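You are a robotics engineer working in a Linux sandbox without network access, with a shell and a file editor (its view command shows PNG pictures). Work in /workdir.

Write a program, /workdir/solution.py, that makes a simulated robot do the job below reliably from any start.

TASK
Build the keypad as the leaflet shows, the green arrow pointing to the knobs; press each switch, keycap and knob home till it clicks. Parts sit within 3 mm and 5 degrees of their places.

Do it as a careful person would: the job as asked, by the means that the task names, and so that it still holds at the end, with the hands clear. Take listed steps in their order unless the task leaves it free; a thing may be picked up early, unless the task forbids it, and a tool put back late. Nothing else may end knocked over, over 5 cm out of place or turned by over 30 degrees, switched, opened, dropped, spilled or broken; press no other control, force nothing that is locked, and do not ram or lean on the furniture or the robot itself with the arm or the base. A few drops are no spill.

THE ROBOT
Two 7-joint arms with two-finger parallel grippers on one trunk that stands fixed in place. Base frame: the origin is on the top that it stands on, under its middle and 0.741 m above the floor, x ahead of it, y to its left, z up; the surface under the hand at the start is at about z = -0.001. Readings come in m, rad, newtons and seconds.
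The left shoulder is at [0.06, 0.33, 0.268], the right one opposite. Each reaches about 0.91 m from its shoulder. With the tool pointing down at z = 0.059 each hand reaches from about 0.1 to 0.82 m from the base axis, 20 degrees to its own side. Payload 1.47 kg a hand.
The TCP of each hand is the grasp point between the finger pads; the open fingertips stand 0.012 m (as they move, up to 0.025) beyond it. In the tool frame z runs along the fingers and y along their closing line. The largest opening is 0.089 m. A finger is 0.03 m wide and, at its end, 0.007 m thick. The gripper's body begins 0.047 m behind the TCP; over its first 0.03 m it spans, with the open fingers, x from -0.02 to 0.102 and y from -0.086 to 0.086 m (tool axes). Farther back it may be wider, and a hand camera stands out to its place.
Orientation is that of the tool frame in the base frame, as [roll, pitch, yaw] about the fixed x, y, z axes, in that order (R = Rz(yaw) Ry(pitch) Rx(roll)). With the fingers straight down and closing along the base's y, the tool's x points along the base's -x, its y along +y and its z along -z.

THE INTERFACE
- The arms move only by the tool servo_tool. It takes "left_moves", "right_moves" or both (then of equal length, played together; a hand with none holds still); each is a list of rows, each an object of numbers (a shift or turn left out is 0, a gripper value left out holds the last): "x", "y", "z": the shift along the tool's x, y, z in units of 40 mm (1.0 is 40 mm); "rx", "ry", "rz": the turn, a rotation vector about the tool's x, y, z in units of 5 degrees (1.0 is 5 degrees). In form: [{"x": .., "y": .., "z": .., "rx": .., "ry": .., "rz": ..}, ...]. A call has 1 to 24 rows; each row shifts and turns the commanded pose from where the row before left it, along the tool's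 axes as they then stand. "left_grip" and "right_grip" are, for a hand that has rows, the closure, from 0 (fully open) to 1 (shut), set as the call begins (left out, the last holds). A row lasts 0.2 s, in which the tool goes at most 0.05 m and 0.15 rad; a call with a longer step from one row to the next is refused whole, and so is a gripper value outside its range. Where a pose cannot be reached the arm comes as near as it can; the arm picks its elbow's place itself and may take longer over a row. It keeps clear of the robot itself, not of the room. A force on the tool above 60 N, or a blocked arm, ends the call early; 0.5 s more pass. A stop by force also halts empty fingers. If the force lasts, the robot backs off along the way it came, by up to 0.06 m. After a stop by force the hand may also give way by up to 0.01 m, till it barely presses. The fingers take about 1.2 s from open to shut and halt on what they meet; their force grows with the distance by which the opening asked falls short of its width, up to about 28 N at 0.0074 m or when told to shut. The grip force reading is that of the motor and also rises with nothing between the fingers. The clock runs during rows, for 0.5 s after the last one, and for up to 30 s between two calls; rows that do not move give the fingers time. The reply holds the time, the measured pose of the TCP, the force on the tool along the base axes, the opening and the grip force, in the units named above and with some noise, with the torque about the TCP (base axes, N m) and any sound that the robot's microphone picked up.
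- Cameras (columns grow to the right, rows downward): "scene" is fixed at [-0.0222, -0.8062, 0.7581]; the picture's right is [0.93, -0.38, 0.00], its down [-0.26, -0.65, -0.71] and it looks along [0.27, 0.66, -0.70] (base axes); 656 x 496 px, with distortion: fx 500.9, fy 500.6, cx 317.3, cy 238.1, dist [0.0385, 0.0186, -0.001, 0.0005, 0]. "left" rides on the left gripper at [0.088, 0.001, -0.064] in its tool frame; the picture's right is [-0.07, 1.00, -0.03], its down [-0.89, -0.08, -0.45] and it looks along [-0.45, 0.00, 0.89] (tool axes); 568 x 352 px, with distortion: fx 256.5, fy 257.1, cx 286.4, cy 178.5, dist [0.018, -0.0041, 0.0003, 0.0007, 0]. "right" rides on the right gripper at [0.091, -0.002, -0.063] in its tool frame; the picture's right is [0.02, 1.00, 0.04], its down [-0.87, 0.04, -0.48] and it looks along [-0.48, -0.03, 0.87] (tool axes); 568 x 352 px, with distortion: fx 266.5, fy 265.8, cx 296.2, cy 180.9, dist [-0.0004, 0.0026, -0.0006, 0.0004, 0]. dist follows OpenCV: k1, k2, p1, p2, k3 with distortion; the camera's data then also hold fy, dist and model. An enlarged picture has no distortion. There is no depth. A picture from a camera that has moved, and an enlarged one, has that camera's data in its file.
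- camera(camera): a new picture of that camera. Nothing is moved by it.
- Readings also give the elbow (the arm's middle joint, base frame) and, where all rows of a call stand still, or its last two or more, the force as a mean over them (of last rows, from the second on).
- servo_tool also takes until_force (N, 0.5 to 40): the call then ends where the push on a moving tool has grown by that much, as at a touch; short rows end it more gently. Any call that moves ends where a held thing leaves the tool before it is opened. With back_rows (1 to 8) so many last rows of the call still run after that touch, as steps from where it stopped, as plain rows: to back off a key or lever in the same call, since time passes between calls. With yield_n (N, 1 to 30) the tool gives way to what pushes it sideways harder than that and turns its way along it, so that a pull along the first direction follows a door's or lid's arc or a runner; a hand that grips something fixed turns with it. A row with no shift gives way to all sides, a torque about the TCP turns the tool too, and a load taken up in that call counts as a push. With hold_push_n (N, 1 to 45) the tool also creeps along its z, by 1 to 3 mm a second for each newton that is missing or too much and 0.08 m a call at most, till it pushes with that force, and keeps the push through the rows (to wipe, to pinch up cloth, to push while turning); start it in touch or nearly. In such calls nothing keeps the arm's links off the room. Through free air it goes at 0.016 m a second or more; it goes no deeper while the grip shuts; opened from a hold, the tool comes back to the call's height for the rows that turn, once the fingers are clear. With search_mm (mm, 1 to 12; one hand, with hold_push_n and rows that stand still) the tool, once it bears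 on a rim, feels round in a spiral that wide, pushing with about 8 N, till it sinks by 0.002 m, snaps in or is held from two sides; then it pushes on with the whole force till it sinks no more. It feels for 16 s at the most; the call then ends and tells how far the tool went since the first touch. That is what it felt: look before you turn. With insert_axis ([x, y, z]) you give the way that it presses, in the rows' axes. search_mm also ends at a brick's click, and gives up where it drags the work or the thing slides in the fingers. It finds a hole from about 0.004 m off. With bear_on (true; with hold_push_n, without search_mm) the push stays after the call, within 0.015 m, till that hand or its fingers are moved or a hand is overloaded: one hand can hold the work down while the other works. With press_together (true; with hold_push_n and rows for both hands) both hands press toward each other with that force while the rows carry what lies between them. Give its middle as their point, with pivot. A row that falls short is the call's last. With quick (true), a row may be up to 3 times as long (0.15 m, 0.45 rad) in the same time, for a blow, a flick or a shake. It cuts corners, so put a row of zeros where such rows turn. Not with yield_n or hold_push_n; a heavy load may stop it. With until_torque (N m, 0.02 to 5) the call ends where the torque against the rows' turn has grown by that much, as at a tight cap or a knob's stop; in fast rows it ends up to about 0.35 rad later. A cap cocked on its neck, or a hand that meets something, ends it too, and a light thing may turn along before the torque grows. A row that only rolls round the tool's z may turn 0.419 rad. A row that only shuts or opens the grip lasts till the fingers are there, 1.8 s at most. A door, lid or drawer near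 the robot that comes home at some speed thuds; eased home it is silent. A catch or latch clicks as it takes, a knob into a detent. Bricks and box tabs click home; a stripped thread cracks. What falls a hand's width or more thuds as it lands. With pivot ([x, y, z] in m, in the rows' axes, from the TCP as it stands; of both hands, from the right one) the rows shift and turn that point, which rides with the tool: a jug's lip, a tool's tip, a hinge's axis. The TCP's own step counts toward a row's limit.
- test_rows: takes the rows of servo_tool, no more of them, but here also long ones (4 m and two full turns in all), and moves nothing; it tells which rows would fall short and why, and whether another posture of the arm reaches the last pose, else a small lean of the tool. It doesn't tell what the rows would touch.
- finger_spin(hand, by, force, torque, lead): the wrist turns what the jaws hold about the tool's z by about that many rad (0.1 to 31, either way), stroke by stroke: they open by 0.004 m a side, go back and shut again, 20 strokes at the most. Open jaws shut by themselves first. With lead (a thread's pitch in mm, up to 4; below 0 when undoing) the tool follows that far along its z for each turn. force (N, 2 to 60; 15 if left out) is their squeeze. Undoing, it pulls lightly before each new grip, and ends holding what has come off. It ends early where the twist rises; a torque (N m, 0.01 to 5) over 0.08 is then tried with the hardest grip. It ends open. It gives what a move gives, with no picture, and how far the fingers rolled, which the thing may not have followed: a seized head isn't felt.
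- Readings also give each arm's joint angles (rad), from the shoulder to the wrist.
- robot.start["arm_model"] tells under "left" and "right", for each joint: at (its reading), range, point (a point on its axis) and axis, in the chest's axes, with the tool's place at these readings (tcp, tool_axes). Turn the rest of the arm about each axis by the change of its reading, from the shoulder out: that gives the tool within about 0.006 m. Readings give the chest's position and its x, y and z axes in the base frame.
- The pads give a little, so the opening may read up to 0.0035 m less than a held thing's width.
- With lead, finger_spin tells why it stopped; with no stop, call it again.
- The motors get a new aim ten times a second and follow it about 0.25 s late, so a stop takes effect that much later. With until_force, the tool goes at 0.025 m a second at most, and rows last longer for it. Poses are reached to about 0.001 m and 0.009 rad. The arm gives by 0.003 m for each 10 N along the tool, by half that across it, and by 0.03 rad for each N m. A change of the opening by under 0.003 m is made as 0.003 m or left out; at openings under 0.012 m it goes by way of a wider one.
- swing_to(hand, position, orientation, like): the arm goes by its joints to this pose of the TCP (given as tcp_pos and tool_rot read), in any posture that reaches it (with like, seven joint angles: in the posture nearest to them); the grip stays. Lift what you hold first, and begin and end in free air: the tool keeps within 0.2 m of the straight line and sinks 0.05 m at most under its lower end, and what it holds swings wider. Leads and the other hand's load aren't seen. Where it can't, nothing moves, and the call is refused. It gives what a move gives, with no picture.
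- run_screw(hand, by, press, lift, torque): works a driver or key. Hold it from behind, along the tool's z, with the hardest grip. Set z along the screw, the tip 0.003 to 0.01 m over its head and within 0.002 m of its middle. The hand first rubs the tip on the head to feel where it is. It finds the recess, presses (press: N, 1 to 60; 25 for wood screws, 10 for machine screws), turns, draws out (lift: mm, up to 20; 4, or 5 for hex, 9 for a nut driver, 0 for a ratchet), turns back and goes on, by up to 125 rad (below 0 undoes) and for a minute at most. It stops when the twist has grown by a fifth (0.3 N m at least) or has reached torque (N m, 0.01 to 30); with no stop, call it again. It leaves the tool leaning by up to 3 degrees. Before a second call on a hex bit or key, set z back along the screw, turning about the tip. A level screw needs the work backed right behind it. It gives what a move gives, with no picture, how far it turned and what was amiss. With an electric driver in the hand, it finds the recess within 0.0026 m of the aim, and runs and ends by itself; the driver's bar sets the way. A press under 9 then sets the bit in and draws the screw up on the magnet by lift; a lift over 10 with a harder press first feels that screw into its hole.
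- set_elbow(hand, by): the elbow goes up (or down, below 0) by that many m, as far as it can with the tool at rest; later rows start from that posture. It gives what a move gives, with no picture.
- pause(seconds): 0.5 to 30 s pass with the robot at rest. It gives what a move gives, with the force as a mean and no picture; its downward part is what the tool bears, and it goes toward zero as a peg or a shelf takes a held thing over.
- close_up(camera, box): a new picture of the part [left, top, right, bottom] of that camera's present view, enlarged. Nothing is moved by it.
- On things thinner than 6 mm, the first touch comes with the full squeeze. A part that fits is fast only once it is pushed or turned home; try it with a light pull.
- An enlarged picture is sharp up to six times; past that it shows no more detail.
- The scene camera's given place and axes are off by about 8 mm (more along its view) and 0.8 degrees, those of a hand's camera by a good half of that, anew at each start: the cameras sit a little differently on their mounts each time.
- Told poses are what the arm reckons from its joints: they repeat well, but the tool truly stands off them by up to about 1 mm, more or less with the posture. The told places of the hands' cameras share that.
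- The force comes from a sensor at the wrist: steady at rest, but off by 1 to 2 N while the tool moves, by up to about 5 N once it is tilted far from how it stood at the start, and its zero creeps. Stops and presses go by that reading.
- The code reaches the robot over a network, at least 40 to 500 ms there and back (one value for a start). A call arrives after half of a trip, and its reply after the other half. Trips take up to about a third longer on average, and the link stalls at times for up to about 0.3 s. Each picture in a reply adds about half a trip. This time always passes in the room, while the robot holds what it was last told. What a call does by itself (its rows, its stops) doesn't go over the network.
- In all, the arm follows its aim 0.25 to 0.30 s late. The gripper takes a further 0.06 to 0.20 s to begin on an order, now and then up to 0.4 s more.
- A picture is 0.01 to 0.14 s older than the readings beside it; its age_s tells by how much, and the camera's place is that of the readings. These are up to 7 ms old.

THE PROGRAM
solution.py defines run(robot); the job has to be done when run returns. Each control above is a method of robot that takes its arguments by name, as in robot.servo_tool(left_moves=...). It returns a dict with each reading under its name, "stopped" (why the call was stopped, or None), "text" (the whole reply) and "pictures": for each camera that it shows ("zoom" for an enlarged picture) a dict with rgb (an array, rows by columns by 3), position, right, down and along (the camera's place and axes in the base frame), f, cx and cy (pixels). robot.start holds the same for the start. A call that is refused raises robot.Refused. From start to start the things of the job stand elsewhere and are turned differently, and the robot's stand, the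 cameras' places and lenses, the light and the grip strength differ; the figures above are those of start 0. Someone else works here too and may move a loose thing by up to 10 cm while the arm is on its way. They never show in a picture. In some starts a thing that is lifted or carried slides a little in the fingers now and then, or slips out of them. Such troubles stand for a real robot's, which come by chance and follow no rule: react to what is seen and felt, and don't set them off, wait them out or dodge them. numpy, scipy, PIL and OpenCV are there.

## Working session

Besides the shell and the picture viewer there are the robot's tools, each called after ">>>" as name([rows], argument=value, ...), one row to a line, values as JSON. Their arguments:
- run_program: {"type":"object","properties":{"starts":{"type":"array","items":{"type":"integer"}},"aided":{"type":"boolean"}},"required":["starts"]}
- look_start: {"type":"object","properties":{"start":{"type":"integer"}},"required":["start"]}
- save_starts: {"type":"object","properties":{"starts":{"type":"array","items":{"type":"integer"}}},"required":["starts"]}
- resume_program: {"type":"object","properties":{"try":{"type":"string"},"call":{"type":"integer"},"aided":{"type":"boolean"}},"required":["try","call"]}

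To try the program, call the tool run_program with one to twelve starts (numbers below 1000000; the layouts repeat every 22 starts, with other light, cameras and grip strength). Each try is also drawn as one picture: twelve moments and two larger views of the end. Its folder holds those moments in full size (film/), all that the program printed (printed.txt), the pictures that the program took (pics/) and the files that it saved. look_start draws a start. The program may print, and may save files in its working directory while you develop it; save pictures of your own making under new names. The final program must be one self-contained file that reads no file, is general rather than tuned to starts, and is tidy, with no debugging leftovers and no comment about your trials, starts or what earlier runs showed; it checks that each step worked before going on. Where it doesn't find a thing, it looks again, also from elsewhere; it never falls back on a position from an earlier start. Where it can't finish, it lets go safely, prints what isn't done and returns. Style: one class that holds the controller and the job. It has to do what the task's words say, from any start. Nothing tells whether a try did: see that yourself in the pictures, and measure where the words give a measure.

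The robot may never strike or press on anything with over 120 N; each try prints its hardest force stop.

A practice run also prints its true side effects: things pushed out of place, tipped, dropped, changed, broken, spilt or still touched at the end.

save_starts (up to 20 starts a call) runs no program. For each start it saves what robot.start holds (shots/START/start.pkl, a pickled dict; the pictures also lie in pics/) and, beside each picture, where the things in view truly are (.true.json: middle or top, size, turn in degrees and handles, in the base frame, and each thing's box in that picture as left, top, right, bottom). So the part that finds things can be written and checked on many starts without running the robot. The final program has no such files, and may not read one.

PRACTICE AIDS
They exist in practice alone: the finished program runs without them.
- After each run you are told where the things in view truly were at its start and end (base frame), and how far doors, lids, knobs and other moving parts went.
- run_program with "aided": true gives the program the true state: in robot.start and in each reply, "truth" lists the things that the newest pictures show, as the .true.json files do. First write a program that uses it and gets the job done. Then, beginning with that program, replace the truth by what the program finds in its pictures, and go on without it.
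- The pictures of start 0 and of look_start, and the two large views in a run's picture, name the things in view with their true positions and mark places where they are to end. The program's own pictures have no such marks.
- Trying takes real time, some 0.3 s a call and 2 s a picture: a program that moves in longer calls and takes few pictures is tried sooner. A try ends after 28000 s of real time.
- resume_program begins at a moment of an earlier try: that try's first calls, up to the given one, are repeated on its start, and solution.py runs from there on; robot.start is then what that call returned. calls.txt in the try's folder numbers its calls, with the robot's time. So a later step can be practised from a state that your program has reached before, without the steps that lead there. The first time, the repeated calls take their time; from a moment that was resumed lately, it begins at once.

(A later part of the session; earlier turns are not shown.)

```bash
cd /workdir && cat src/f_ctrl.py
```

```text
# ---------------------------------------------------------------- the controller and the job

TRAVEL_HEIGHT = 0.072
# How high over a part's foot the fingertips take it, and how wide it is there.
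GRIP_HEIGHT = {"switch": 8.6 * MM, "knob": 3.5 * MM, **dict.fromkeys(COLOURS, 2 * MM)}
GRIP_WIDTH = {"switch": 13.8 * MM, "knob": 21.9 * MM, **dict.fromkeys(COLOURS, 18 * MM)}
# Ways to take a standing part: the hand's tilt in degrees, how many mm the fingertips are ahead of it, and a cost.
GRASPS = [(0, 0, 0.0), (0, 7, 1.5), (0, -7, 1.5), (0, 11, 2.5), (0, -11, 2.5), (20, 9.5, 1.0), (-20, -9.5, 1.0),
          (-30, -10.5, 1.6), (-30, -6, 2.6), (40, 11.3, 2.1), (52, 10, 2.7), (52, 6, 3.7)]
# A part that is nearer than this to its home has found the way in.
ENTERED = 2.6 * MM
# The hand tips a fallen part by this much before it sets it down; the part drops the rest of the way onto its foot.
RIGHTING = np.radians(80)


class KeypadJob:
    """Drives the robot through the job.

    A step that doesn't work out raises RuntimeError and is tried again. A search in vain raises LookupError.
    """

    def __init__(self, robot):
        self.robot = robot
        self.readings = dict(robot.start)
        self.first_views = {name: make_view(picture, name) for name, picture in robot.start["pictures"].items()}
        self.lens = {hand: self.in_tool_frame(self.first_views[hand], *self.frame(hand)) for hand in HANDS}
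        self.mount = {name: np.zeros(6) for name in self.first_views}
        self.random = np.random.default_rng(0)
        self.clicks = 0
        self.table = -0.005
        self.scale = 0.96
        self.white = np.ones(3)
        self.leaflet = self.walls = self.colours = self.case = None
        self.calibrations = {}
        self.held = dict.fromkeys(HANDS)
        self.failed_poses = {hand: [] for hand in HANDS}
        self.failed_seats = Counter()
        self.parts = []
        self.bare_spots = []
        self.snags = np.zeros((0, 3))
        self.trace = None
        self.vain_searches = 0
        self.stacks = [["hole"] for _ in SOCKETS] + [["shaft"] for _ in SHAFTS]

    # ------------------------------------------------------------ moving

    def frame(self, hand):
        """The measured TCP and tool axes."""
        return (np.array(self.readings[hand + "_tcp_pos"]),
                Rotation.from_euler("xyz", self.readings[hand + "_tool_rot"]).as_matrix())

    def pose(self, hand):
        return pose_of(*self.frame(hand))

    def gap(self, hand):
        return self.readings[hand + "_finger_gap"]

    def force(self, hand):
        return np.array(self.readings[hand + "_force"])

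    def joints(self, hand):
        return np.array(self.readings[hand + "_joint angles"])

    def balls(self, hand):
        return arm_balls(hand, self.joints(hand))

    def servo(self, hand, rows, opening=None, **options):
        """Runs rows of the tool's servo. Returns whether a touch that was asked for ended them."""
        grip = {} if opening is None else {hand + "_grip": 1 - opening / FULL_OPENING}
        for batch in np.array_split(rows, -(-len(rows) // 24)):
            reply = self.robot.servo_tool(**{hand + "_moves": list(batch)}, **grip, **options)
            self.readings.update(reply)
            self.clicks += any(line.startswith("heard") and ("snap" in line or "click" in line)
                               for line in reply["text"].splitlines())
            if self.held[hand] and (self.gap(hand) < 5 * MM or "left the tool" in (reply["stopped"] or "")):
                self.held[hand], self.trace = None, self.pose(hand)[:3]
                raise RuntimeError(f"a part slipped out of the {hand} hand")
            if reply["stopped"] and options:
                return True
            if reply["stopped"] or "out of reach" in reply["text"]:
                raise RuntimeError(f"the {hand} hand was {reply['stopped'] or 'short of its aim'}")
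        return False

    def move(self, hand, *path, step=0.045, rest=1, **options):
        """Goes through these poses on straight lines, then rests for so many rows."""
        start = self.pose(hand)
        start[3] = path[0][3] - wrap(path[0][3] - start[3])
        frames = list(zip(*tool_frames(steps_along([start, *path], step, 0.14))))
        return self.servo(hand, rows_through(self.frame(hand), frames) + [{}] * rest, **options)

    def feel(self, hand, goal, slow=6 * MM):
        """Goes straight to a pose, the last stretch slowly, but stops at a touch. Returns whether it did."""
        way = wrap(goal - self.pose(hand))
        length = norm(way[:3])
        left = np.arange(0, min(slow, length - MM) + 0.1 * MM, 1.5 * MM)[:0:-1]
        return self.move(hand, *(goal - way * rest / length for rest in left), goal, step=5 * MM, rest=0, until_force=4.0)

    def shift(self, hand, by, times=1, **options):
        """Shifts the tool by a vector, without a turn."""
        tcp, axes = self.frame(hand)
        return self.servo(hand, rows_through((tcp, axes), [(tcp + by, axes)]) * times, **options)

    def settle(self, hand, goal, tolerance):
        """Trims the pose till it is this near the goal along each axis, or as near as a few tries get it."""
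        for gain in 1.0, 0.7, 0.5:
            error = goal[:3] - self.pose(hand)[:3]
            if (abs(error) < tolerance).all():
                break
            self.shift(hand, gain * error)

    def above(self, pose):
        """Where the hand hovers over a low pose. Beside a pedestal, which bulges out above, that is farther out."""
        height = self.table + TRAVEL_HEIGHT + FINGER_HALF * abs(np.sin(pose[4]))
        outward = min((lifted(pose[:3] - shoulder, 0) for shoulder in SHOULDER.values()), key=norm)
        slant = np.clip((0.15 - norm(outward)) / 0.04, 0, 1) * np.clip(1.5 * unit(outward) @ heading(pose[3]), -1, 1)
        return pose_at(pose[:3] + slant * max(height - pose[2], 0) * heading(pose[3]), height, *pose[3:])

    def rise(self, hand):
        if self.pose(hand)[2] < self.above(self.pose(hand))[2] - 5 * MM:
            self.move(hand, self.above(self.pose(hand)), step=0.02)

    def set_opening(self, hand, opening):
        self.servo(hand, [{}, {}], opening)

    def judge(self, hand, joints):
        """For each posture, the room that it has to spare, and a cost for coming near anything or near a joint's end."""
        balls = arm_balls(hand, joints)
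        normals, offsets = self.walls
        room = (np.minimum(leaflet_gap(self.leaflet, balls), (offsets - balls @ normals.T).min(2)) - RADII).min(1)
        over_work = balls[..., 2] - self.table - 0.018
        if self.calibrations:
            over_work = np.minimum(over_work, norm(np.maximum(abs(on_body(self.case, balls)) - (*CASE_HALF, 0.02), 0)))
        own = body_gap(balls)
        cost = (60 * np.maximum(0.035 - room, 0) + 30 * np.maximum(0.025 - own, 0) + 250 * np.maximum(0.006 - own, 0)
                + 8 * np.maximum(abs(joints) - JOINT_LIMITS + 0.2, 0).sum(1)
                + 3 * np.maximum(1.0 - joints[:, 3], 0) + 4 * np.clip(0.4 - joints[:, 5], 0, 0.8))
        return np.min([room - 3 * MM, (over_work - RADII)[:, :FINGER_BALL].min(1) - 3 * MM, own + 6 * MM], axis=0), cost

    def pose_costs(self, hand, poses):
        """How ill each pose suits the hand. Poses like one that has failed cost more."""
        joints, awkward = likely_joints(hand, poses)
        spare, costs = self.judge(hand, joints)
        for failed in self.failed_poses[hand]:
            costs += 2.5 * (abs(wrap(poses - failed)) < (0.02, 0.02, np.inf, 0.25, 0.15)).all(-1)
        return np.where(spare < 0, np.inf, costs + awkward)

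    def effort(self, hand, poses):
        """The cost of each pose and of the way there."""
        way = wrap(poses - self.pose(hand))
        return self.pose_costs(hand, poses) + 0.3 * norm(way[:, :3]) + 0.08 * abs(way[:, 3])

    def best_first(self, hand, poses, extra=0.0):
        """The poses that the hand may take, the easiest first."""
        costs = self.effort(hand, poses) + extra
        return poses[np.argsort(costs)[:np.isfinite(costs).sum()]]

    def in_reach(self, hand, path):
        """Asks the robot whether the hand can follow this path from where it is."""
        poses = steps_along(path, 0.2, 0.9)
        rows = rows_through(self.frame(hand), list(zip(*tool_frames(poses))))
        try:
            return "would fall short" not in self.robot.test_rows(**{hand + "_moves": rows})["text"]
        except self.robot.Refused:
            return False

    def routes(self, hand, stops):
        """Paths through these poses on which the arm keeps clear of the room and of its joints' ends, best first.

        Each goes to the first stop by way of a middle pose, on the straight line or off it.
        """
        start, joints = self.pose(hand), self.joints(hand)
        short_turn = wrap(stops[0][3] - start[3])
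        paths = []
        for swing in short_turn, short_turn - np.copysign(2 * np.pi, short_turn):
            ends = np.array(stops) + (0, 0, 0, start[3] + swing - stops[0][3], 0)
            spread = np.linspace(0, 1, 60)[:, None]
            shares = 0.5 + self.random.uniform(-0.5, 0.5, (60, 4))[:, [0, 0, 1, 2, 3]] * (spread > 0)
            detours = self.random.normal(0, 1, (60, 5)) * (0.15, 0.15, 0.08, 0.7, 0.15) * spread
            detours[:, 2] = np.maximum(detours[:, 2], 0)
            paths += [[start, via, *ends] for via in start + shares * (ends[0] - start) + detours]
        paths = np.array(paths)
        poses = np.concatenate([np.linspace(paths[:, leg], paths[:, leg + 1], 13 if leg < 2 else 5, axis=1)[:, bool(leg):]
                                for leg in range(len(stops) + 1)], axis=1)
        postures = tracked_joints(hand, joints, poses)
        flat = postures.reshape(-1, 7)
        spare, costs = (np.reshape(values, poses.shape[:2]) for values in self.judge(hand, flat))
        apart = arms_gaps(arm_balls(hand, flat), self.balls(other(hand))).min(1).reshape(spare.shape)
        spare, costs = np.minimum(spare, apart), costs + 60 * np.maximum(0.03 - apart, 0)
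        rows = np.maximum(norm(np.diff(paths[..., :3], axis=1)) / 0.045, norm(np.diff(paths[..., 3:], axis=1)) / 0.14)
        drift = postures[:, -1] - likely_joints(hand, stops[-1])[0]
        totals = 0.05 * rows.sum(1) + costs.max(1) + 3 * costs.mean(1) + 0.5 * norm(drift)
        # An arm that begins too near something may stay so only while it sets out.
        least = min(spare[0, 0] - 2 * MM, 0) * (np.arange(poses.shape[1]) < 8)
        sound = ((spare >= least).all(1) & (abs(drift[:, 6]) < 2.0) & (abs(np.diff(postures, axis=1)) < 0.9).all((1, 2))
                 & (abs(postures) < np.maximum(JOINT_LIMITS, abs(joints) + 0.005)).all((1, 2)))
        return paths[sound][np.argsort(totals[sound])]

    def route(self, hand, stops):
        """A path to the first of these poses, from which the others are in reach; or None."""
        return next((list(path[:3]) for path in self.routes(hand, stops)[:7:3] if self.in_reach(hand, path)), None)

    def follow(self, hand, path, opening=None):
        """Goes along a path and comes to rest. The elbow sags to one side over many moves, so it is lifted again."""
        self.move(hand, *path[1:], rest=2, opening=opening)
        upright, awkward = likely_joints(hand, self.pose(hand))
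        sag = np.subtract(*arm_frames(hand, [upright[0], self.joints(hand)])[0][3])
        if np.isfinite(awkward[0]) and norm(sag) > 0.07 and sag[2] > 0.015:
            with contextlib.suppress(self.robot.Refused):
                self.readings.update(self.robot.set_elbow(hand=hand, by=round(float(sag[2]) - 0.002, 3)))

    def park(self, hand, needed):
        """Takes an arm farther from the postures that the other one needs, if it is in their way."""
        def hindrance(joints):
            gaps = arms_gaps(arm_balls(hand, joints), needed)
            return 20 * np.maximum(0.2 - gaps[:, ELBOW_BALL:].min(1), 0) + 80 * np.maximum(0.04 - gaps.min(1), 0)

        if arms_gaps(self.balls(hand), needed).min() > 0.04:
            return
        spots = np.array([pose_at(SHOULDER[hand] + reach * heading(bearing), self.table + height, bearing + roll)
                          for reach in (0.26, 0.33, 0.42, 0.52) for bearing in np.radians(np.arange(-90, 91, 15))
                          for height in (0.1, 0.17, 0.33) for roll in np.radians([-120, -60, 0, 60, 120])])
        costs = hindrance(likely_joints(hand, spots)[0])
        for spot in self.best_first(hand, spots, np.where(costs < hindrance(self.joints(hand)) - 0.3, costs, np.inf))[:6]:
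            path = self.route(hand, [spot])
            if path:
                return self.follow(hand, path)

    def travel(self, hand, *stops, opening=None):
        """Goes to the first pose if all are in reach from there, and comes to rest. Returns whether it did."""
        if not np.isfinite(self.pose_costs(hand, np.array(stops))).all():
            return False
        way = steps_along([self.pose(hand), *stops], 0.08, 10)
        self.park(other(hand), arm_balls(hand, likely_joints(hand, way)[0]))
        self.failed_poses[hand].append(stops[-1])
        path = self.route(hand, stops)
        if path:
            self.follow(hand, path, opening)
            self.failed_poses[hand].pop()
        return bool(path)

    # ------------------------------------------------------------ looking

    @staticmethod
    def in_tool_frame(view, tcp, axes):
        return Item(**{**vars(view), "position": (view.position - tcp) @ axes, "axes": view.axes @ axes})

    def view_from(self, hand, tcp, axes):
        """The geometry of the hand's camera with the tool in this frame."""
        lens = remounted(self.lens[hand], self.mount[hand])
        return Item(**{**vars(lens), "position": tcp + axes @ lens.position, "axes": lens.axes @ axes.T,
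                       "blinds": fingers(tcp, axes, 0.02)})

    def look(self, camera, at=None, radius=0.02):
        """A picture of all that the camera sees, or an enlarged one of the surroundings of a point."""
        wide = self.view_from(camera, *self.frame(camera)) if camera in HANDS else self.first_views[camera]
        size = np.array(wide.rgb.shape[1::-1])
        half, middle = size / 2, size / 2
        if at is not None:
            depth = max((at - wide.position) @ wide.axes[2], 0.02)
            half = half * np.clip(radius * wide.focal[1] / depth / half[1], 1 / 6, 1)
            middle = np.clip(project(wide, at), half, size - half)
        box = np.r_[middle - half, middle + half].round().astype(int).tolist()
        told = make_view(self.robot.close_up(camera=camera, box=box)["pictures"]["zoom"], camera)
        told.rgb = (told.rgb / self.white).astype(np.float32)
        if camera in HANDS:
            told.blinds = fingers(*self.frame(camera), self.gap(camera))
        view = remounted(told, self.mount[camera])
        view.told = told
        return view

    def look_around(self):
        """Yields sets of views: those of the start, then new ones as the hands turn round where they are.

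        The room isn't known yet, so only such moves are made as leave the upper arms all but still.
        """
        yield list(self.first_views.values())
        starts = {hand: (self.pose(hand), self.joints(hand), self.balls(hand)) for hand in HANDS}
        for roll, hand in itertools.product(np.radians([30, 75, 120, 165, 210, 255]), HANDS):
            start, joints, balls = starts[hand]
            for lift in 0.08, 0.04, 0.0:
                goal = start + (0, 0, lift, roll * np.sign(joints[6]) * JOINT_SIGNS[hand][6], 0)
                path = [self.pose(hand), self.pose(hand) + wrap(goal - self.pose(hand))]
                postures = tracked_joints(hand, self.joints(hand), steps_along(path, 0.045, 0.14)[None])[0]
                swept = arm_balls(hand, postures)
                if (norm(swept - balls)[:, :FOREARM_BALL].max() < 0.02 + 0.015 * roll
                        and (abs(postures[-1]) < JOINT_LIMITS).all()
                        and arms_gaps(swept, self.balls(other(hand))).min() > 0 and self.in_reach(hand, path)):
                    self.move(hand, path[1], rest=2)
                    yield [self.look(hand), self.look("scene")]
                    break

    def read_leaflet(self):
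        """Finds the leaflet's plan; takes from it the order of the caps, the room's layout and the light's colour."""
        for views in self.look_around():
            panels = [find_panel(self.look(glimpse.view.camera, radius=0.09,
                                           at=on_level(glimpse.view, glimpse.corners.mean(0), PANEL_PLACE[2])))
                      for glimpse in filter(None, map(find_panel, views))]
            panels = sorted(filter(None, panels), key=lambda panel: panel.misfit)
            if panels:
                self.colours = panels[0].colours
                grey = np.mean([panel.grey for panel in panels], axis=0)
                self.white = grey / grey.mean()
                self.leaflet = locate_leaflet(panels)
                self.walls = likely_walls(self.leaflet, np.vstack([self.balls(hand) for hand in HANDS]))
                return
        raise LookupError("the leaflet is nowhere to be seen")

    def sight(self, view, points):
        """Which of these points the view shows well, with nothing of the robot in front of them."""
        line = points - view.position
        seen = (in_picture(view, project(view, points), 18) & (norm(line) < 0.48) & (unit(line)[:, 2] < -0.55)
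                & ~hidden(view.position, points, view.blinds))
        between = view.position + line[:, None] * np.linspace(0.3, 1, 12)[:, None]
        seen &= np.minimum(leaflet_gap(self.leaflet, between), rods_gap(between)).min(1) > 0
        idle = self.balls(other(view.camera))[0, WRIST_BALL:]
        return seen & ((norm(between[:, ::2, None] - idle) - RADII[WRIST_BALL:]).min((1, 2)) > 0.01)

    def survey(self, hands=HANDS, focus=None):
        """Yields views from one place after another, each showing what has so far been seen least.

        The surroundings of the focus come first, and from several sides.
        """
        grid = np.array(list(itertools.product(np.arange(-0.62, 0.64, 0.04), np.arange(-0.54, 0.15, 0.04), [0])))
        cells = lifted(self.leaflet.origin + grid @ self.leaflet.axes.T, self.table)
        interest = np.exp(-0.5 * norm((grid[:, :2] - (0, -0.18)) / (0.3, 0.17)) ** 2) * (cells[:, 0] > -0.03)
        if focus is not None:
            interest += 500 * np.exp(-0.5 * (norm((cells - focus)[:, :2]) / 0.07) ** 2)
        spots, sights = [], []
        for hand in hands:
            poses = np.array([pose_at(SHOULDER[hand] + reach * heading(bearing), self.table + 0.2, bearing + roll)
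                              for reach, bearing, roll in self.random.uniform((0.22, -1.7, -2.4), (0.6, 1.7, 2.4), (400, 3))])
            for pose in poses[self.pose_costs(hand, poses) < 0.5][:100]:
                spots.append((hand, pose))
                sights.append(self.sight(self.view_from(hand, *next(zip(*tool_frames(pose)))), cells))
        for _ in range(min(len(spots), 16)):
            best = np.argmax(sights @ interest)
            sights.pop(best)
            hand, pose = spots.pop(best)
            if self.travel(hand, pose, opening=None if self.held[hand] else 0.0):
                view = self.look(hand)
                interest[self.sight(view, cells)] *= 0.12
                yield view
```

```bash
cd /workdir && sed -n 1,330p src/g_job.py
```

```text
    # ------------------------------------------------------------ the case

    def plate_height(self):
        return self.table + CASE_HEIGHT * self.scale

    def case_block(self):
        return body("case", self.case.place, self.case.axes, self.scale)

    def spot_case(self, view, span=8 * MM):
        """The case in this view, or None. It takes less to believe that it is still where it was than that it is elsewhere."""
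        rough = view.camera not in self.calibrations
        if self.case:
            guess = body("plate", lifted(self.case.place, self.plate_height()), turn("z", yaw_of(self.case)), self.scale)
            case = fit_case(view, guess, self.stacks, span, rough)
            if case.seen >= 3 and case.likeness > (0.45 if case_shift(guess, case) < 2 * MM else 0.6):
                self.case = case
                return case
        case = find_case(view, self.plate_height(), self.scale, self.stacks, rough)
        if case.likeness < 0.68 or case.seen < 5 or self.sight(view, in_room(case, lifted(SEATS, 0))).sum() < 3:
            return None
        self.case = case
        return case

    def seek_case(self, first_views=()):
        views = itertools.chain(first_views, self.survey(focus=self.case and self.case.place), self.survey())
        if not any(self.spot_case(view) for view in views):
            raise LookupError("the case is nowhere to be seen")

    def sight_case(self, hand):
        """Looks at the empty sockets from all the sides that the hand can reach, high and low by turns."""
        sightings = []
        bearing = np.arctan2(*(self.case.place - SHOULDER[hand])[1::-1])
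        rolls = np.radians([-150, -90, -30, 30, 90, 150]) * (-1 if wrap(self.pose(hand)[3] - bearing) > 0 else 1)
        for yaw in bearing + rolls:
            height, back = ((0.075, 0.03), (0.14, 0.0))[len(sightings) % 3 == 1]
            middle = in_room(self.case, lifted(SOCKETS.mean(0), 0)) - back * heading(yaw)
            poses = np.array([pose_at(middle + side * heading(yaw + np.pi / 2), self.table + height + lift, yaw)
                              for lift in (0, 0.05) for side in (0, -0.04, 0.04)])
            if not self.travel(hand, poses[np.argmin(self.pose_costs(hand, poses) + 0.1 * np.arange(6))], opening=0.0):
                continue
            view, before = self.look(hand), self.case
            case = self.spot_case(view, 20 * MM)
            if not case:
                self.seek_case()
            if not case or sightings and norm((case.place - before.place)[:2]) > 30 * MM:
                raise RuntimeError("the case is not where it was")
            holes = [seated(case, seat, "hole") for seat in range(len(SOCKETS))]
            sightings.append((case, match_edges(view, holes, 0.7 * MM, 1.5 * MM)))
        if not sightings:
            self.seek_case()
        if len(sightings) < 3:
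            raise RuntimeError(f"the {hand} hand can't get round the case")
        return sightings

    def touch_plate(self, hand, case):
        """The height at which the hand's shut fingers meet the plate."""
        poses = np.array([pose_at(in_room(case, (x, 0, 0)), case.place[2], yaw_of(case) + yaw)
                          for x in (0.0, 0.03, -0.05) for yaw in np.arange(8) * np.pi / 4])
        for pose in self.best_first(hand, poses)[:8]:
            if self.travel(hand, self.above(pose), pose, opening=0.0):
                self.move(hand, raised(pose, 0.02))
                touched = self.feel(hand, raised(pose, -0.016), slow=0.036)
                height = self.pose(hand)[2]
                self.rise(hand)
                if touched:
                    return height
                break
        raise RuntimeError(f"the {hand} hand did not touch the plate")

    def calibrate(self, hand):
        """Measures the hand's camera, the size of the keypad and the table's height on the empty case."""
        sightings = self.sight_case(hand)
        _, case, disagreement = fit_mount(sightings)
        if disagreement > 0.6 * MM:
            raise RuntimeError("the views of the case disagree")
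        height = self.touch_plate(hand, case)
        self.calibrations[hand] = Item(sightings=sightings, height=height, scale=case.scale)
        self.scale = np.mean([one.scale for one in self.calibrations.values()])
        self.table = np.mean([one.height for one in self.calibrations.values()]) - CASE_HEIGHT * self.scale
        for camera, one in self.calibrations.items():
            self.mount[camera], self.case, _ = fit_mount(one.sightings, one.height, self.scale)

    # ------------------------------------------------------------ the loose parts

    def missing(self):
        """The kinds of the parts that are neither fitted nor known to lie somewhere."""
        known = [part.kind for part in self.parts + list(filter(None, self.held.values()))]
        return Counter(NEEDED) - Counter(known + [kind for stack in self.stacks for kind in stack])

    def spots_on_table(self, view):
        """Pairs of (place, how far off it may be) where the view shows something small on the table."""
        spots = small_things(view, self.table + 8 * MM)
        beside = (abs(on_body(self.case, spots)[:, :2]) > CASE_HALF + (8 * MM if self.trace is None else -5 * MM)).any(1)
        if self.trace is None:
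            beside &= ~hidden(view.position, spots, [self.case_block()])
        for spot in spots[beside]:
            if all(norm(spot - middle_of(part)) > (20 * MM if self.trace is None else 6 * MM) for part in self.parts):
                yield lifted(spot, self.table), 18 * MM

    def spots_on_case(self):
        """Pairs of (place, how far off it may be) that cover where a part may have fallen on the case."""
        for seat, stack in enumerate(self.stacks):
            fitting = {"hole": ["switch"], "shaft": ["knob"], "switch": COLOURS}.get(stack[-1], [])
            for kind in set(fitting) & set(self.missing()):
                home = seated(self.case, seat, kind).place
                if norm((home - self.trace)[:2]) < 0.04:
                    yield home + MM * UP, 2 * MM
        for tile in itertools.product((-0.052, 0, 0.052), (-0.024, 0.024), [0]):
            yield in_room(self.case, tile), 28 * MM

    def take_stock(self, view, spots, dismissed):
        """Adds the parts that the view shows at these spots. Spots that show none are added to dismissed."""
        zoom = None
        for spot, span in spots:
            middle = spot + 8 * MM * UP
            if (not self.missing() or not self.sight(view, middle[None])[0]
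                    or sum(norm(spot - known) < 10 * MM for known in dismissed) > 2):
                continue
            if not zoom or not in_picture(zoom, project(zoom, middle + lifted(SQUARE, 0) * max(span, 18 * MM))).all():
                zoom = self.look(view.camera, middle, span + 0.018)
            known = [thing for thing in self.parts + assembly(self.case, self.stacks)[1:]
                     if thing.shape.solids and norm(thing.place - spot) < span + 0.04]
            zoom.blinds = view.blinds + known + [moved(self.case_block(), -0.2 * MM * UP)] * int(spot[2] < self.table + MM)
            part = identify(zoom, self.missing(), spot, self.scale, span)
            apart = all(norm(middle_of(part) - middle_of(thing)) > 9 * MM or thing.kind == "shaft" for thing in known)
            if part.likeness > 0.66 and apart and not hidden(zoom.position, crest_of(part)[None], zoom.blinds)[0]:
                self.parts.append(part)
            else:
                dismissed.append(spot)

    def note_bare_spots(self, view):
        """Keeps in mind where, among the parts, the view shows room to put one down."""
        spots = lifted([thing.place + 0.05 * heading(angle) for thing in self.parts + [self.case]
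                        for angle in self.random.uniform(0, 2 * np.pi, 4)], self.table)
        spots = spots[self.sight(view, spots)]
        if len(spots):
            self.bare_spots += list(spots[is_bare(view, spots)])

    def seek_parts(self):
        """Looks for the missing parts, first of all near the trace: the place where one was last known to be."""
        views = self.survey(self.calibrations, self.trace)
        if self.trace is not None:
            nearest = min(self.calibrations, key=lambda hand: norm(self.pose(hand)[:3] - self.trace))
            views = itertools.chain([self.look(nearest)], views)
        dismissed = []
        for view in views:
            self.take_stock(view, self.spots_on_table(view), dismissed)
            if self.trace is not None:
                self.take_stock(view, self.spots_on_case(), dismissed)
            self.note_bare_spots(view)
            if not self.missing():
                self.trace = None
                return
        self.vain_searches += 1
        if self.vain_searches > 2:
            raise LookupError("nowhere to be seen: " + ", ".join(self.missing().elements()))

    # ------------------------------------------------------------ choosing how to hold a part

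    def opening_for(self, kind, margin):
        return GRIP_WIDTH[kind] * self.scale + 2 * margin

    def crowding(self, poses, part, things):
        """A cost for each pose at which the fingers come near one of these bodies, open or on the part."""
        things = [thing for thing in things if thing is not part]
        wide, close = (finger_room(poses, self.opening_for(part.kind, margin), things) for margin in (4 * MM, -MM))
        return np.where(wide < 0, np.inf, np.maximum(3 * MM - wide, 0) / MM) + 3 * (close < 0)

    def grasps(self, part):
        """Poses at which the fingers can take a standing part, each with a cost for being tilted or off its middle."""
        point = part.place + GRIP_HEIGHT[part.kind] * self.scale * UP
        for yaw in np.arange(0, 6.2, max(symmetry(part.kind, 180), np.pi / 8)):
            for tilt, ahead, cost in GRASPS:
                yield low_pose(point, yaw_of(part) + yaw, tilt, ahead), cost

    @staticmethod
    def righting_grasps(part):
        """Poses at which the fingers can take a fallen part, with their costs.

        A tilted hand can right it; a straight one can only carry it to where there is more room.
        """
        for quarter in range(4):
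            ways = [(0, 0, 5.0), (0, 7, 6.0), (0, -7, 6.0)]
            if quarter == 0 or part.tip == 180:
                ways += [(-25, 0, 0.0), (-14, 0, 0.8), (-25, -6, 1.5)]
            if quarter == 2 or part.tip == 180:
                ways += [(55, 10, 2.0)]
            for tilt, ahead, cost in ways:
                yield low_pose(foot_of(part) + 1.5 * MM * UP, yaw_of(part) + quarter * np.pi / 2, tilt, ahead), cost

    @staticmethod
    def gripped(part, tcp, axes):
        """How a part sits in the tool once the fingers have centred and squared it.

        A fallen part is reckoned to be tipped by just as much as this grasp can make good.
        """
        yaw, tilt = pose_of(tcp, axes)[3:]
        spin = turn("z", wrap(yaw - yaw_of(part), np.pi / 2))
        if part.tip:
            spin = turn("z", yaw) @ turn("y", -np.sign(round(tilt, 1)) * RIGHTING) @ part.axes.T
        middle = middle_of(part)
        return held_by(moved(part, axes[:, 1] * ((tcp - middle) @ axes[:, 1]), spin, middle), tcp, axes)

    def seat_poses(self, held, seat):
        """The poses that bring a held part home at a seat, each with a cost for the room that the fingers have."""
        home = seated(self.case, seat, held.kind)
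        turns = np.arange(0, 6.2, max(symmetry(held.kind), np.pi / 6))
        poses = poses_for(held, home.place, yaw_of(home) + turns)
        neighbours = [seated(self.case, k, stack[-1]) for k, stack in enumerate(self.stacks) if k != seat]
        return poses, np.where(abs(poses[:, 4]) < np.radians(27), self.crowding(poses, held, neighbours), np.inf)

    def pick_options(self, parts, seat=None):
        """Triples of (hand, part, grasp), best first. It counts against a grasp if it won't do at the seat."""
        options = []
        for part in parts:
            poses, costs = map(np.array, zip(*(self.righting_grasps if part.tip else self.grasps)(part)))
            near = [thing for thing in self.parts + assembly(self.case, self.stacks) if norm(thing.place - part.place) < 0.07]
            costs += self.crowding(poses, part, near + [self.case_block()])
            costs[snagged(poses, self.opening_for(part.kind, 4 * MM), self.snags) > 3] = np.inf
            ends = [] if seat is None else [self.seat_poses(self.gripped(part, *frame), seat) for frame in zip(*tool_frames(poses))]
            for hand in self.calibrations:
                total = costs + self.effort(hand, poses)
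                if ends:
                    seat_poses, seat_costs = map(np.concatenate, zip(*ends))
                    total += 2 * self.failed_seats[hand, seat]
                    total += np.minimum((self.pose_costs(hand, seat_poses) + seat_costs).reshape(len(poses), -1).min(1), 2.5)
                options += [(cost, hand, part, pose) for cost, pose in zip(total, poses) if np.isfinite(cost)]
        return [option[1:] for option in sorted(options, key=lambda option: option[0])]

    # ------------------------------------------------------------ picking and putting down

    def fetch(self, parts, seat=None):
        """Picks up one of these parts. Returns the hand that holds it."""
        for hand, part, pose in self.pick_options(parts, seat)[:12]:
            if self.travel(hand, self.above(pose), pose, opening=self.opening_for(part.kind, 4 * MM)):
                self.pick(hand, part, pose)
                return hand
        self.drag_clear(parts[0])
        raise RuntimeError(f"the {parts[0].kind} was hemmed in")

    def hover_at_best(self, poses, costs, *shifts):
        """Takes the hand that is better placed, shut, to above the best of these poses. Returns it and the pose's index."""
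        totals = {(hand, k): total for hand in self.calibrations
                  for k, total in enumerate(self.effort(hand, poses) + costs) if np.isfinite(total)}
        for hand, k in sorted(totals, key=totals.get)[:10]:
            if self.travel(hand, self.above(poses[k]), poses[k], *(poses[k] + shift[k] for shift in shifts), opening=0.0):
                return hand, k
        raise RuntimeError("a part is out of reach")

    def drag_clear(self, part):
        """Draws a part out into the open with the shut fingers resting on its top."""
        others = [thing for thing in self.parts + assembly(self.case, self.stacks) + [self.case_block()] if thing is not part]
        poses, pulls, costs = [], [], []
        for way in np.arange(16) * np.pi / 8:
            track = middle_of(part) + np.linspace(0.005, 0.03, 4)[:, None] * heading(way)
            room = np.min([gaps_to(others, track), cdist(track, self.snags).min(1, initial=1.0),
                           leaflet_gap(self.leaflet, track) / 2, rods_gap(track) / 3], axis=0)
            for yaw, tilt in itertools.product(way + np.arange(4) * np.pi / 2, (15, -15, -32, 50)):
                poses.append(low_pose(crest_of(part), yaw, tilt, np.sign(tilt) * 15 * np.cos(np.radians(tilt))))
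                pulls.append((*0.03 * heading(way), 0, 0))
                costs.append(150 * np.maximum(0.04 - room, 0).mean())
        poses = np.array(poses)
        costs += 5.0 * (finger_room(poses, 0.0, others) < 0) + 2 * abs(poses[:, 4])
        hand, k = self.hover_at_best(poses, costs, pulls)
        self.lose_track(part)
        self.parts = [known for known in self.parts if norm(known.place - part.place) > 0.035]
        if self.feel(hand, raised(poses[k], -4 * MM), slow=9 * MM):
            self.shift(hand, np.array(pulls[k][:3]) / 8, 8)

    def lose_track(self, part):
        self.parts = [known for known in self.parts if known is not part]
        self.trace = part.place

    def pick(self, hand, part, pose):
        """Takes the part, over which the hand hovers, with the fingertips at this pose."""
        view = self.look(hand, middle_of(part), 0.022)
        seen = identify(view, [part.kind], foot_of(part), self.scale, 8 * MM, GLARE)
        twist = wrap(yaw_of(seen) - yaw_of(part), symmetry(part.kind, part.tip))
        self.lose_track(part)
        if seen.likeness < 0.55 or seen.tip != part.tip or abs(twist) > np.radians(30):
            raise RuntimeError(f"the {part.kind} does not lie as it was seen")
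        pose = pose + (*(foot_of(seen) - foot_of(part)), twist, 0)
        self.failed_poses[hand].append(pose)
        touched = self.feel(hand, pose, slow=3 * MM)
        if self.pose(hand)[2] < pose[2] + 2.5 * MM:
            pose[2] = self.pose(hand)[2] + MM if touched else pose[2]
            self.settle(hand, pose, (1.5 * MM, 1.5 * MM, 0.6 * MM))
            self.set_opening(hand, 0.0)
            if abs(self.gap(hand) - self.opening_for(part.kind, 0)) < (6 * MM if part.tip else 2.5 * MM):
                self.held[hand], self.trace = self.gripped(seen, *self.frame(hand)), None
                self.failed_poses[hand].pop()
                self.bare_spots.append(seen.place)
                return self.rise(hand)
            self.set_opening(hand, max(self.opening_for(part.kind, 4 * MM), self.gap(hand) + 5 * MM))
        else:
            view.blinds = view.blinds + [seen]
            self.snags = np.vstack([self.snags, edges_near(view, lifted(pose, lowest_of(self.pose(hand))))])
        raise RuntimeError(f"the {part.kind} could not be taken where it was seen")

    def carried(self, hand):
        tcp, axes = self.frame(hand)
        return moved(self.held[hand], tcp, axes, np.zeros(3))

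    def look_past(self, hand):
        """A view of the room in which the held part counts as a blind."""
        view = self.look(hand)
        if self.held[hand]:
            view.blinds = view.blinds + [self.carried(hand)]
        return view

    def check_hold(self, hand):
        """Looks how the part sits in the fingers. Returns whether it was made out."""
        part = self.carried(hand)
        view = self.look(hand, middle_of(part), 0.02)
        seen = find_held(view, part, self.frame(hand)[1])
        if seen.likeness < 0.5:
            return False
        if seen.axes[:, 2] @ part.axes[:, 2] > np.cos(np.radians(3)):
            # The picture tells a small change of range or pitch less surely than the grasp did.
            slide, ray = middle_of(seen) - middle_of(part), unit(middle_of(part) - view.position)
            doubt = 0.75 if norm(np.cross(slide, ray)) < 1.2 * MM else 0.0
            seen = moved(part, slide - doubt * ray * (slide @ ray))
        self.held[hand] = held_by(seen, *self.frame(hand))
        return True

    def let_go(self, hand):
        self.held[hand] = None
        self.set_opening(hand, self.gap(hand) + 6 * MM)
        self.rise(hand)
```

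```bash
cd /workdir && sed -n 331,600p src/g_job.py
```

```text
    def put_down(self, hand):
        """Stands the held part on a bare spot of the table where it is easy to take again, square to the case if it can."""
        held = self.held[hand]
        spots = lifted(self.bare_spots[-300:], self.table)
        free = (abs(on_body(self.case, spots)[:, :2]) > CASE_HALF + 0.04).any(1)
        for part in self.parts:
            free &= norm(spots - part.place) > 0.042
        turns = np.tile(np.arange(4) * np.pi / 2, len(spots))
        poses = poses_for(held, np.repeat(spots, 4, 0), yaw_of(self.case) + turns)
        poses[:, 2] = np.maximum(poses[:, 2], self.table + FINGER_HALF * abs(np.sin(poses[:, 4])))
        handy = sum(np.minimum(self.pose_costs(one, poses * (1, 1, 1, 1, 0)), 1).reshape(-1, 4).mean(1)
                    for one in self.calibrations)
        for pose in self.best_first(hand, poses, np.repeat(np.where(free, handy, np.inf), 4) + 0.5 * (turns > 0))[:10]:
            lookout = self.above(np.r_[pose[:4], min(pose[4], np.radians(20))])
            if not self.travel(hand, lookout, self.above(pose), pose):
                continue
            if is_bare(self.look_past(hand), lifted(pose, self.table)[None])[0]:
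                self.move(hand, self.above(pose))
                self.feel(hand, raised(pose, -8 * MM), slow=16 * MM)
                if self.pose(hand)[2] < pose[2] + 8 * MM:
                    self.shift(hand, MM * UP)
                    self.trace = pose[:3]
                    return self.let_go(hand)
                self.rise(hand)
            self.failed_poses[hand].append(pose)
        raise RuntimeError(f"there is no room to put the {held.kind} down")

    # ------------------------------------------------------------ fitting

    def sight_seat(self, hand):
        """Finds the case anew from where the hand is."""
        before = self.case
        found = self.spot_case(self.look_past(hand))
        if not found or case_shift(before, found) > 12 * MM:
            self.rise(hand)
            if not found:
                self.seek_case()
            raise RuntimeError("the case has moved")

    def line_up(self, hand, seat):
        """Brings the held part to just above its seat, by sight of both. Returns whether it got there."""
        for _ in range(4):
            if not self.check_hold(hand):
                return False
            self.sight_seat(hand)
            poses, _ = self.seat_poses(self.held[hand], seat)
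            home = poses[np.argmin(abs(wrap(poses[:, 3] - self.pose(hand)[3])))]
            if abs(home[4] - self.pose(hand)[4]) > np.radians(12):
                return False
            entry = top_of(seated(self.case, seat, self.stacks[seat][-1])) - seated(self.case, seat, self.held[hand].kind).place
            ready = raised(home, entry[2] + 2.5 * MM)
            if norm(ready[:3] - self.pose(hand)[:3]) < 2.5 * MM:
                self.settle(hand, ready, (0.45 * MM, 0.45 * MM, 2 * MM))
                return True
            self.feel(hand, ready, slow=3 * MM)
        return False

    def press(self, hand, most):
        """Pushes down harder step by step till something clicks, the hand slips or the push is at its most.

        Then eases off. Returns the last push.
        """
        clicks, unloaded, height = self.clicks, self.force(hand), self.pose(hand)[2]
        # An arm that pushes down spreads away from its shoulder, which would drag the case along.
        lean = 0.2 * unit(lifted(SHOULDER[hand] - self.pose(hand)[:3], 0))
        load, pushed = np.zeros(3), np.zeros(3)
        for _ in range(10):
            if self.clicks > clicks or load[2] > most or self.pose(hand)[2] < height - 2.5 * MM:
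                break
            step = MM * (lean - UP) + lifted(load * ARM_GIVE, 0) / 2
            self.shift(hand, step, 3)
            load, pushed = self.force(hand) - unloaded, pushed + 3 * step
        if norm(load) > 5:
            self.shift(hand, lifted(-pushed, min(-pushed[2], load[2] * ARM_GIVE[2])))
        return load[2]

    def way_to_go(self, hand, seat):
        """How far the held part is above its home."""
        part = self.carried(hand)
        return (part.place - seated(self.case, seat, part.kind).place)[2]

    def push_home(self, hand, seat):
        """Sinks the lined-up part, feels for the way in if it stands on a rim, and presses it. Returns whether it went in."""
        clicks, unloaded = self.clicks, self.force(hand)
        self.shift(hand, -2 * MM * UP, int(self.way_to_go(hand, seat) / (2 * MM)) + 3, until_force=4.0)
        if self.clicks == clicks and self.way_to_go(hand, seat) > ENTERED:
            self.servo(hand, [{}] * 6, hold_push_n=12, search_mm=2, insert_axis=(-UP @ self.frame(hand)[1]).tolist())
            self.shift(hand, (self.force(hand) - unloaded) * ARM_GIVE)
        way_to_go = self.way_to_go(hand, seat)
        if self.clicks == clicks and way_to_go < ENTERED + 2 * MM:
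            self.press(hand, 18)
        return self.clicks > clicks or way_to_go < ENTERED

    def insert(self, hand, seat):
        """Carries the held part to its seat and sets it in. Returns whether it went in."""
        poses, crowding = self.seat_poses(self.held[hand], seat)
        if not any(self.travel(hand, self.above(pose), pose) for pose in self.best_first(hand, poses, crowding)[:3]):
            return False
        for _ in range(3):
            if not self.line_up(hand, seat):
                break
            ready = self.pose(hand)
            if self.push_home(hand, seat):
                return True
            self.move(hand, np.r_[self.pose(hand)[:2], ready[2:]], step=3 * MM)
        self.rise(hand)
        return False

    def sits_in(self, part, seat):
        """Whether a loose part stands in this seat the right way round, so that a press would send it home."""
        home = seated(self.case, seat, part.kind)
        return (norm(part.place - home.place) < 3 * MM and part.axes[2, 2] > np.cos(np.radians(10))
                and (part.kind == "knob" or abs(wrap(yaw_of(part) - yaw_of(home), symmetry(part.kind))) < np.radians(8)))

    def press_top(self, part, seat):
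        """Presses with shut fingers on a part that stands in its seat, till it clicks."""
        top = top_of(part)
        poses = np.array([low_pose(top, yaw, tilt, np.sign(tilt) * 14)
                          for yaw in yaw_of(self.case) + np.arange(8) * np.pi / 4 for tilt in (0, 20, -20)])
        hand, k = self.hover_at_best(poses, 4 * abs(poses[:, 4]))
        self.lose_track(part)
        self.sight_seat(hand)
        home = seated(self.case, seat, part.kind)
        seen = find_part(self.look(hand, middle_of(home), 0.022), part.kind, home.place + MM * UP, self.scale, 4 * MM, GLARE)
        if seen.likeness < 0.55 or not self.sits_in(seen, seat):
            raise RuntimeError(f"the {part.kind} does not stand in its seat")
        pose = poses[k] + (*(top_of(home) - top), 0, 0)
        clicks = self.clicks
        touched = self.feel(hand, raised(pose, -4 * MM), slow=9 * MM)
        proud = self.pose(hand)[2] - pose[2] if touched else np.inf
        push = self.press(hand, 46) if self.clicks == clicks and proud < 4 * MM else 0.0
        self.rise(hand)
        # A part that is down and bears the hardest push has clicked before.
        if self.clicks == clicks and (push < 35 or proud > 1.2 * MM):
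            raise RuntimeError(f"the {part.kind} did not click")
        self.trace = None

    def busy_hand(self):
        return next((hand for hand in HANDS if self.held[hand]), None)

    def candidates(self, kind):
        """The loose parts of a kind. One that has fallen on the case is taken first."""
        parts = [part for part in self.parts if part.kind == kind]
        return [part for part in parts if part.place[2] > self.table + 0.01] or parts

    def tidy_up(self):
        """Finds the parts whose places aren't known and stands up those that have fallen over."""
        for _ in range(6):
            hand = self.busy_hand()
            if hand and not self.held[hand].tip:
                return
            if not hand:
                while self.missing():
                    self.seek_parts()
                fallen = [part for part in self.parts if part.tip]
                if not fallen:
                    return
                hand = self.fetch(fallen)
            self.put_down(hand)
        raise RuntimeError("a part will not stand up")

    def fit(self, seat, kind):
        """Gets a part of this kind into the seat and presses it till it clicks."""
        self.tidy_up()
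        standing = next((part for part in self.parts if part.kind == kind and self.sits_in(part, seat)), None)
        if not standing:
            hand = self.busy_hand() or self.fetch(self.candidates(kind), seat)
            clicks = self.clicks
            if not self.insert(hand, seat):
                self.failed_seats[hand, seat] += 1
                self.put_down(hand)
                raise RuntimeError(f"the {kind} did not go in")
            if self.clicks == clicks:
                standing = seated(self.case, seat, kind)
                self.parts.append(standing)
            else:
                self.stacks[seat].append(kind)
            self.let_go(hand)
        if standing:
            self.press_top(standing, seat)
            self.stacks[seat].append(kind)

    # ------------------------------------------------------------ the job

    def recover(self):
        """Gets the hands up from the work after a step that failed, and notes what they have lost."""
        for hand in HANDS:
            if self.held[hand] and self.gap(hand) < 5 * MM:
                self.held[hand], self.trace = None, self.pose(hand)[:3]
            self.rise(hand)

    def persist(self, step, *arguments, tries=10):
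        """Tries a step till it works, each time with the hands up from the work."""
        for remaining in reversed(range(tries)):
            try:
                for hand in HANDS:
                    self.rise(hand)
                return step(*arguments)
            except (RuntimeError, self.robot.Refused):
                if not remaining:
                    raise

    def steps(self):
        """Pairs of (seat, kind of part) in the leaflet's order."""
        return [*enumerate(["switch"] * len(SOCKETS)), *enumerate(self.colours or ["keycap"] * len(SOCKETS)),
                *enumerate(["knob"] * len(SHAFTS), len(SOCKETS))]

    def build(self):
        self.read_leaflet()
        self.persist(self.seek_case, [self.first_views[hand] for hand in HANDS], tries=3)
        for hand in sorted(HANDS, key=lambda hand: norm(SHOULDER[hand] - self.case.place)):
            with contextlib.suppress(RuntimeError):
                self.persist(self.calibrate, hand, tries=4)
        if not self.calibrations:
            raise RuntimeError("neither hand could measure the case")
        for seat, kind in self.steps():
            self.persist(lambda: kind in self.stacks[seat] or self.fit(seat, kind))

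    def inspect(self):
        """Looks at the finished keypad till each cap and knob has been seen in its seat, the right way round."""
        doubtful = {seat: stack[-1] for seat, stack in enumerate(self.stacks)}
        for view in itertools.islice(self.survey(self.calibrations, self.case.place), 3):
            for seat, kind in list(doubtful.items()) if self.spot_case(view) else []:
                home = seated(self.case, seat, kind)
                seen = find_part(self.look(view.camera, middle_of(home)), kind, home.place, self.scale, 3 * MM, GLARE)
                if seen.likeness > 0.5 and self.sits_in(seen, seat):
                    del doubtful[seat]
            if not doubtful:
                return
        raise RuntimeError("not seen in their seats: " + ", ".join(doubtful.values()))

    def withdraw(self, hand):
        """Sets down what the hand still holds and lifts it clear of the work."""
        with contextlib.suppress(RuntimeError, self.robot.Refused):
            if self.held[hand]:
                self.persist(self.put_down, hand, tries=1)
        with contextlib.suppress(RuntimeError, self.robot.Refused):
            if self.held[hand]:
                self.feel(hand, raised(self.pose(hand), self.table - self.pose(hand)[2]), slow=0.08)
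                self.let_go(hand)
            self.move(hand, raised(self.pose(hand), max(self.table + 0.18 - self.pose(hand)[2], 0)))

    def work(self):
        try:
            self.build()
            self.persist(self.inspect, tries=2)
        except (RuntimeError, LookupError, self.robot.Refused) as trouble:
            undone = [f"{kind} in seat {seat + 1}" for seat, kind in self.steps() if kind not in self.stacks[seat]]
            print(f"Stopped: {trouble}. Not fitted: {', '.join(undone) or 'nothing'}.")
        else:
            print("The keypad is built.")
        for hand in HANDS:
            self.withdraw(hand)


def run(robot):
    KeypadJob(robot).work()
```

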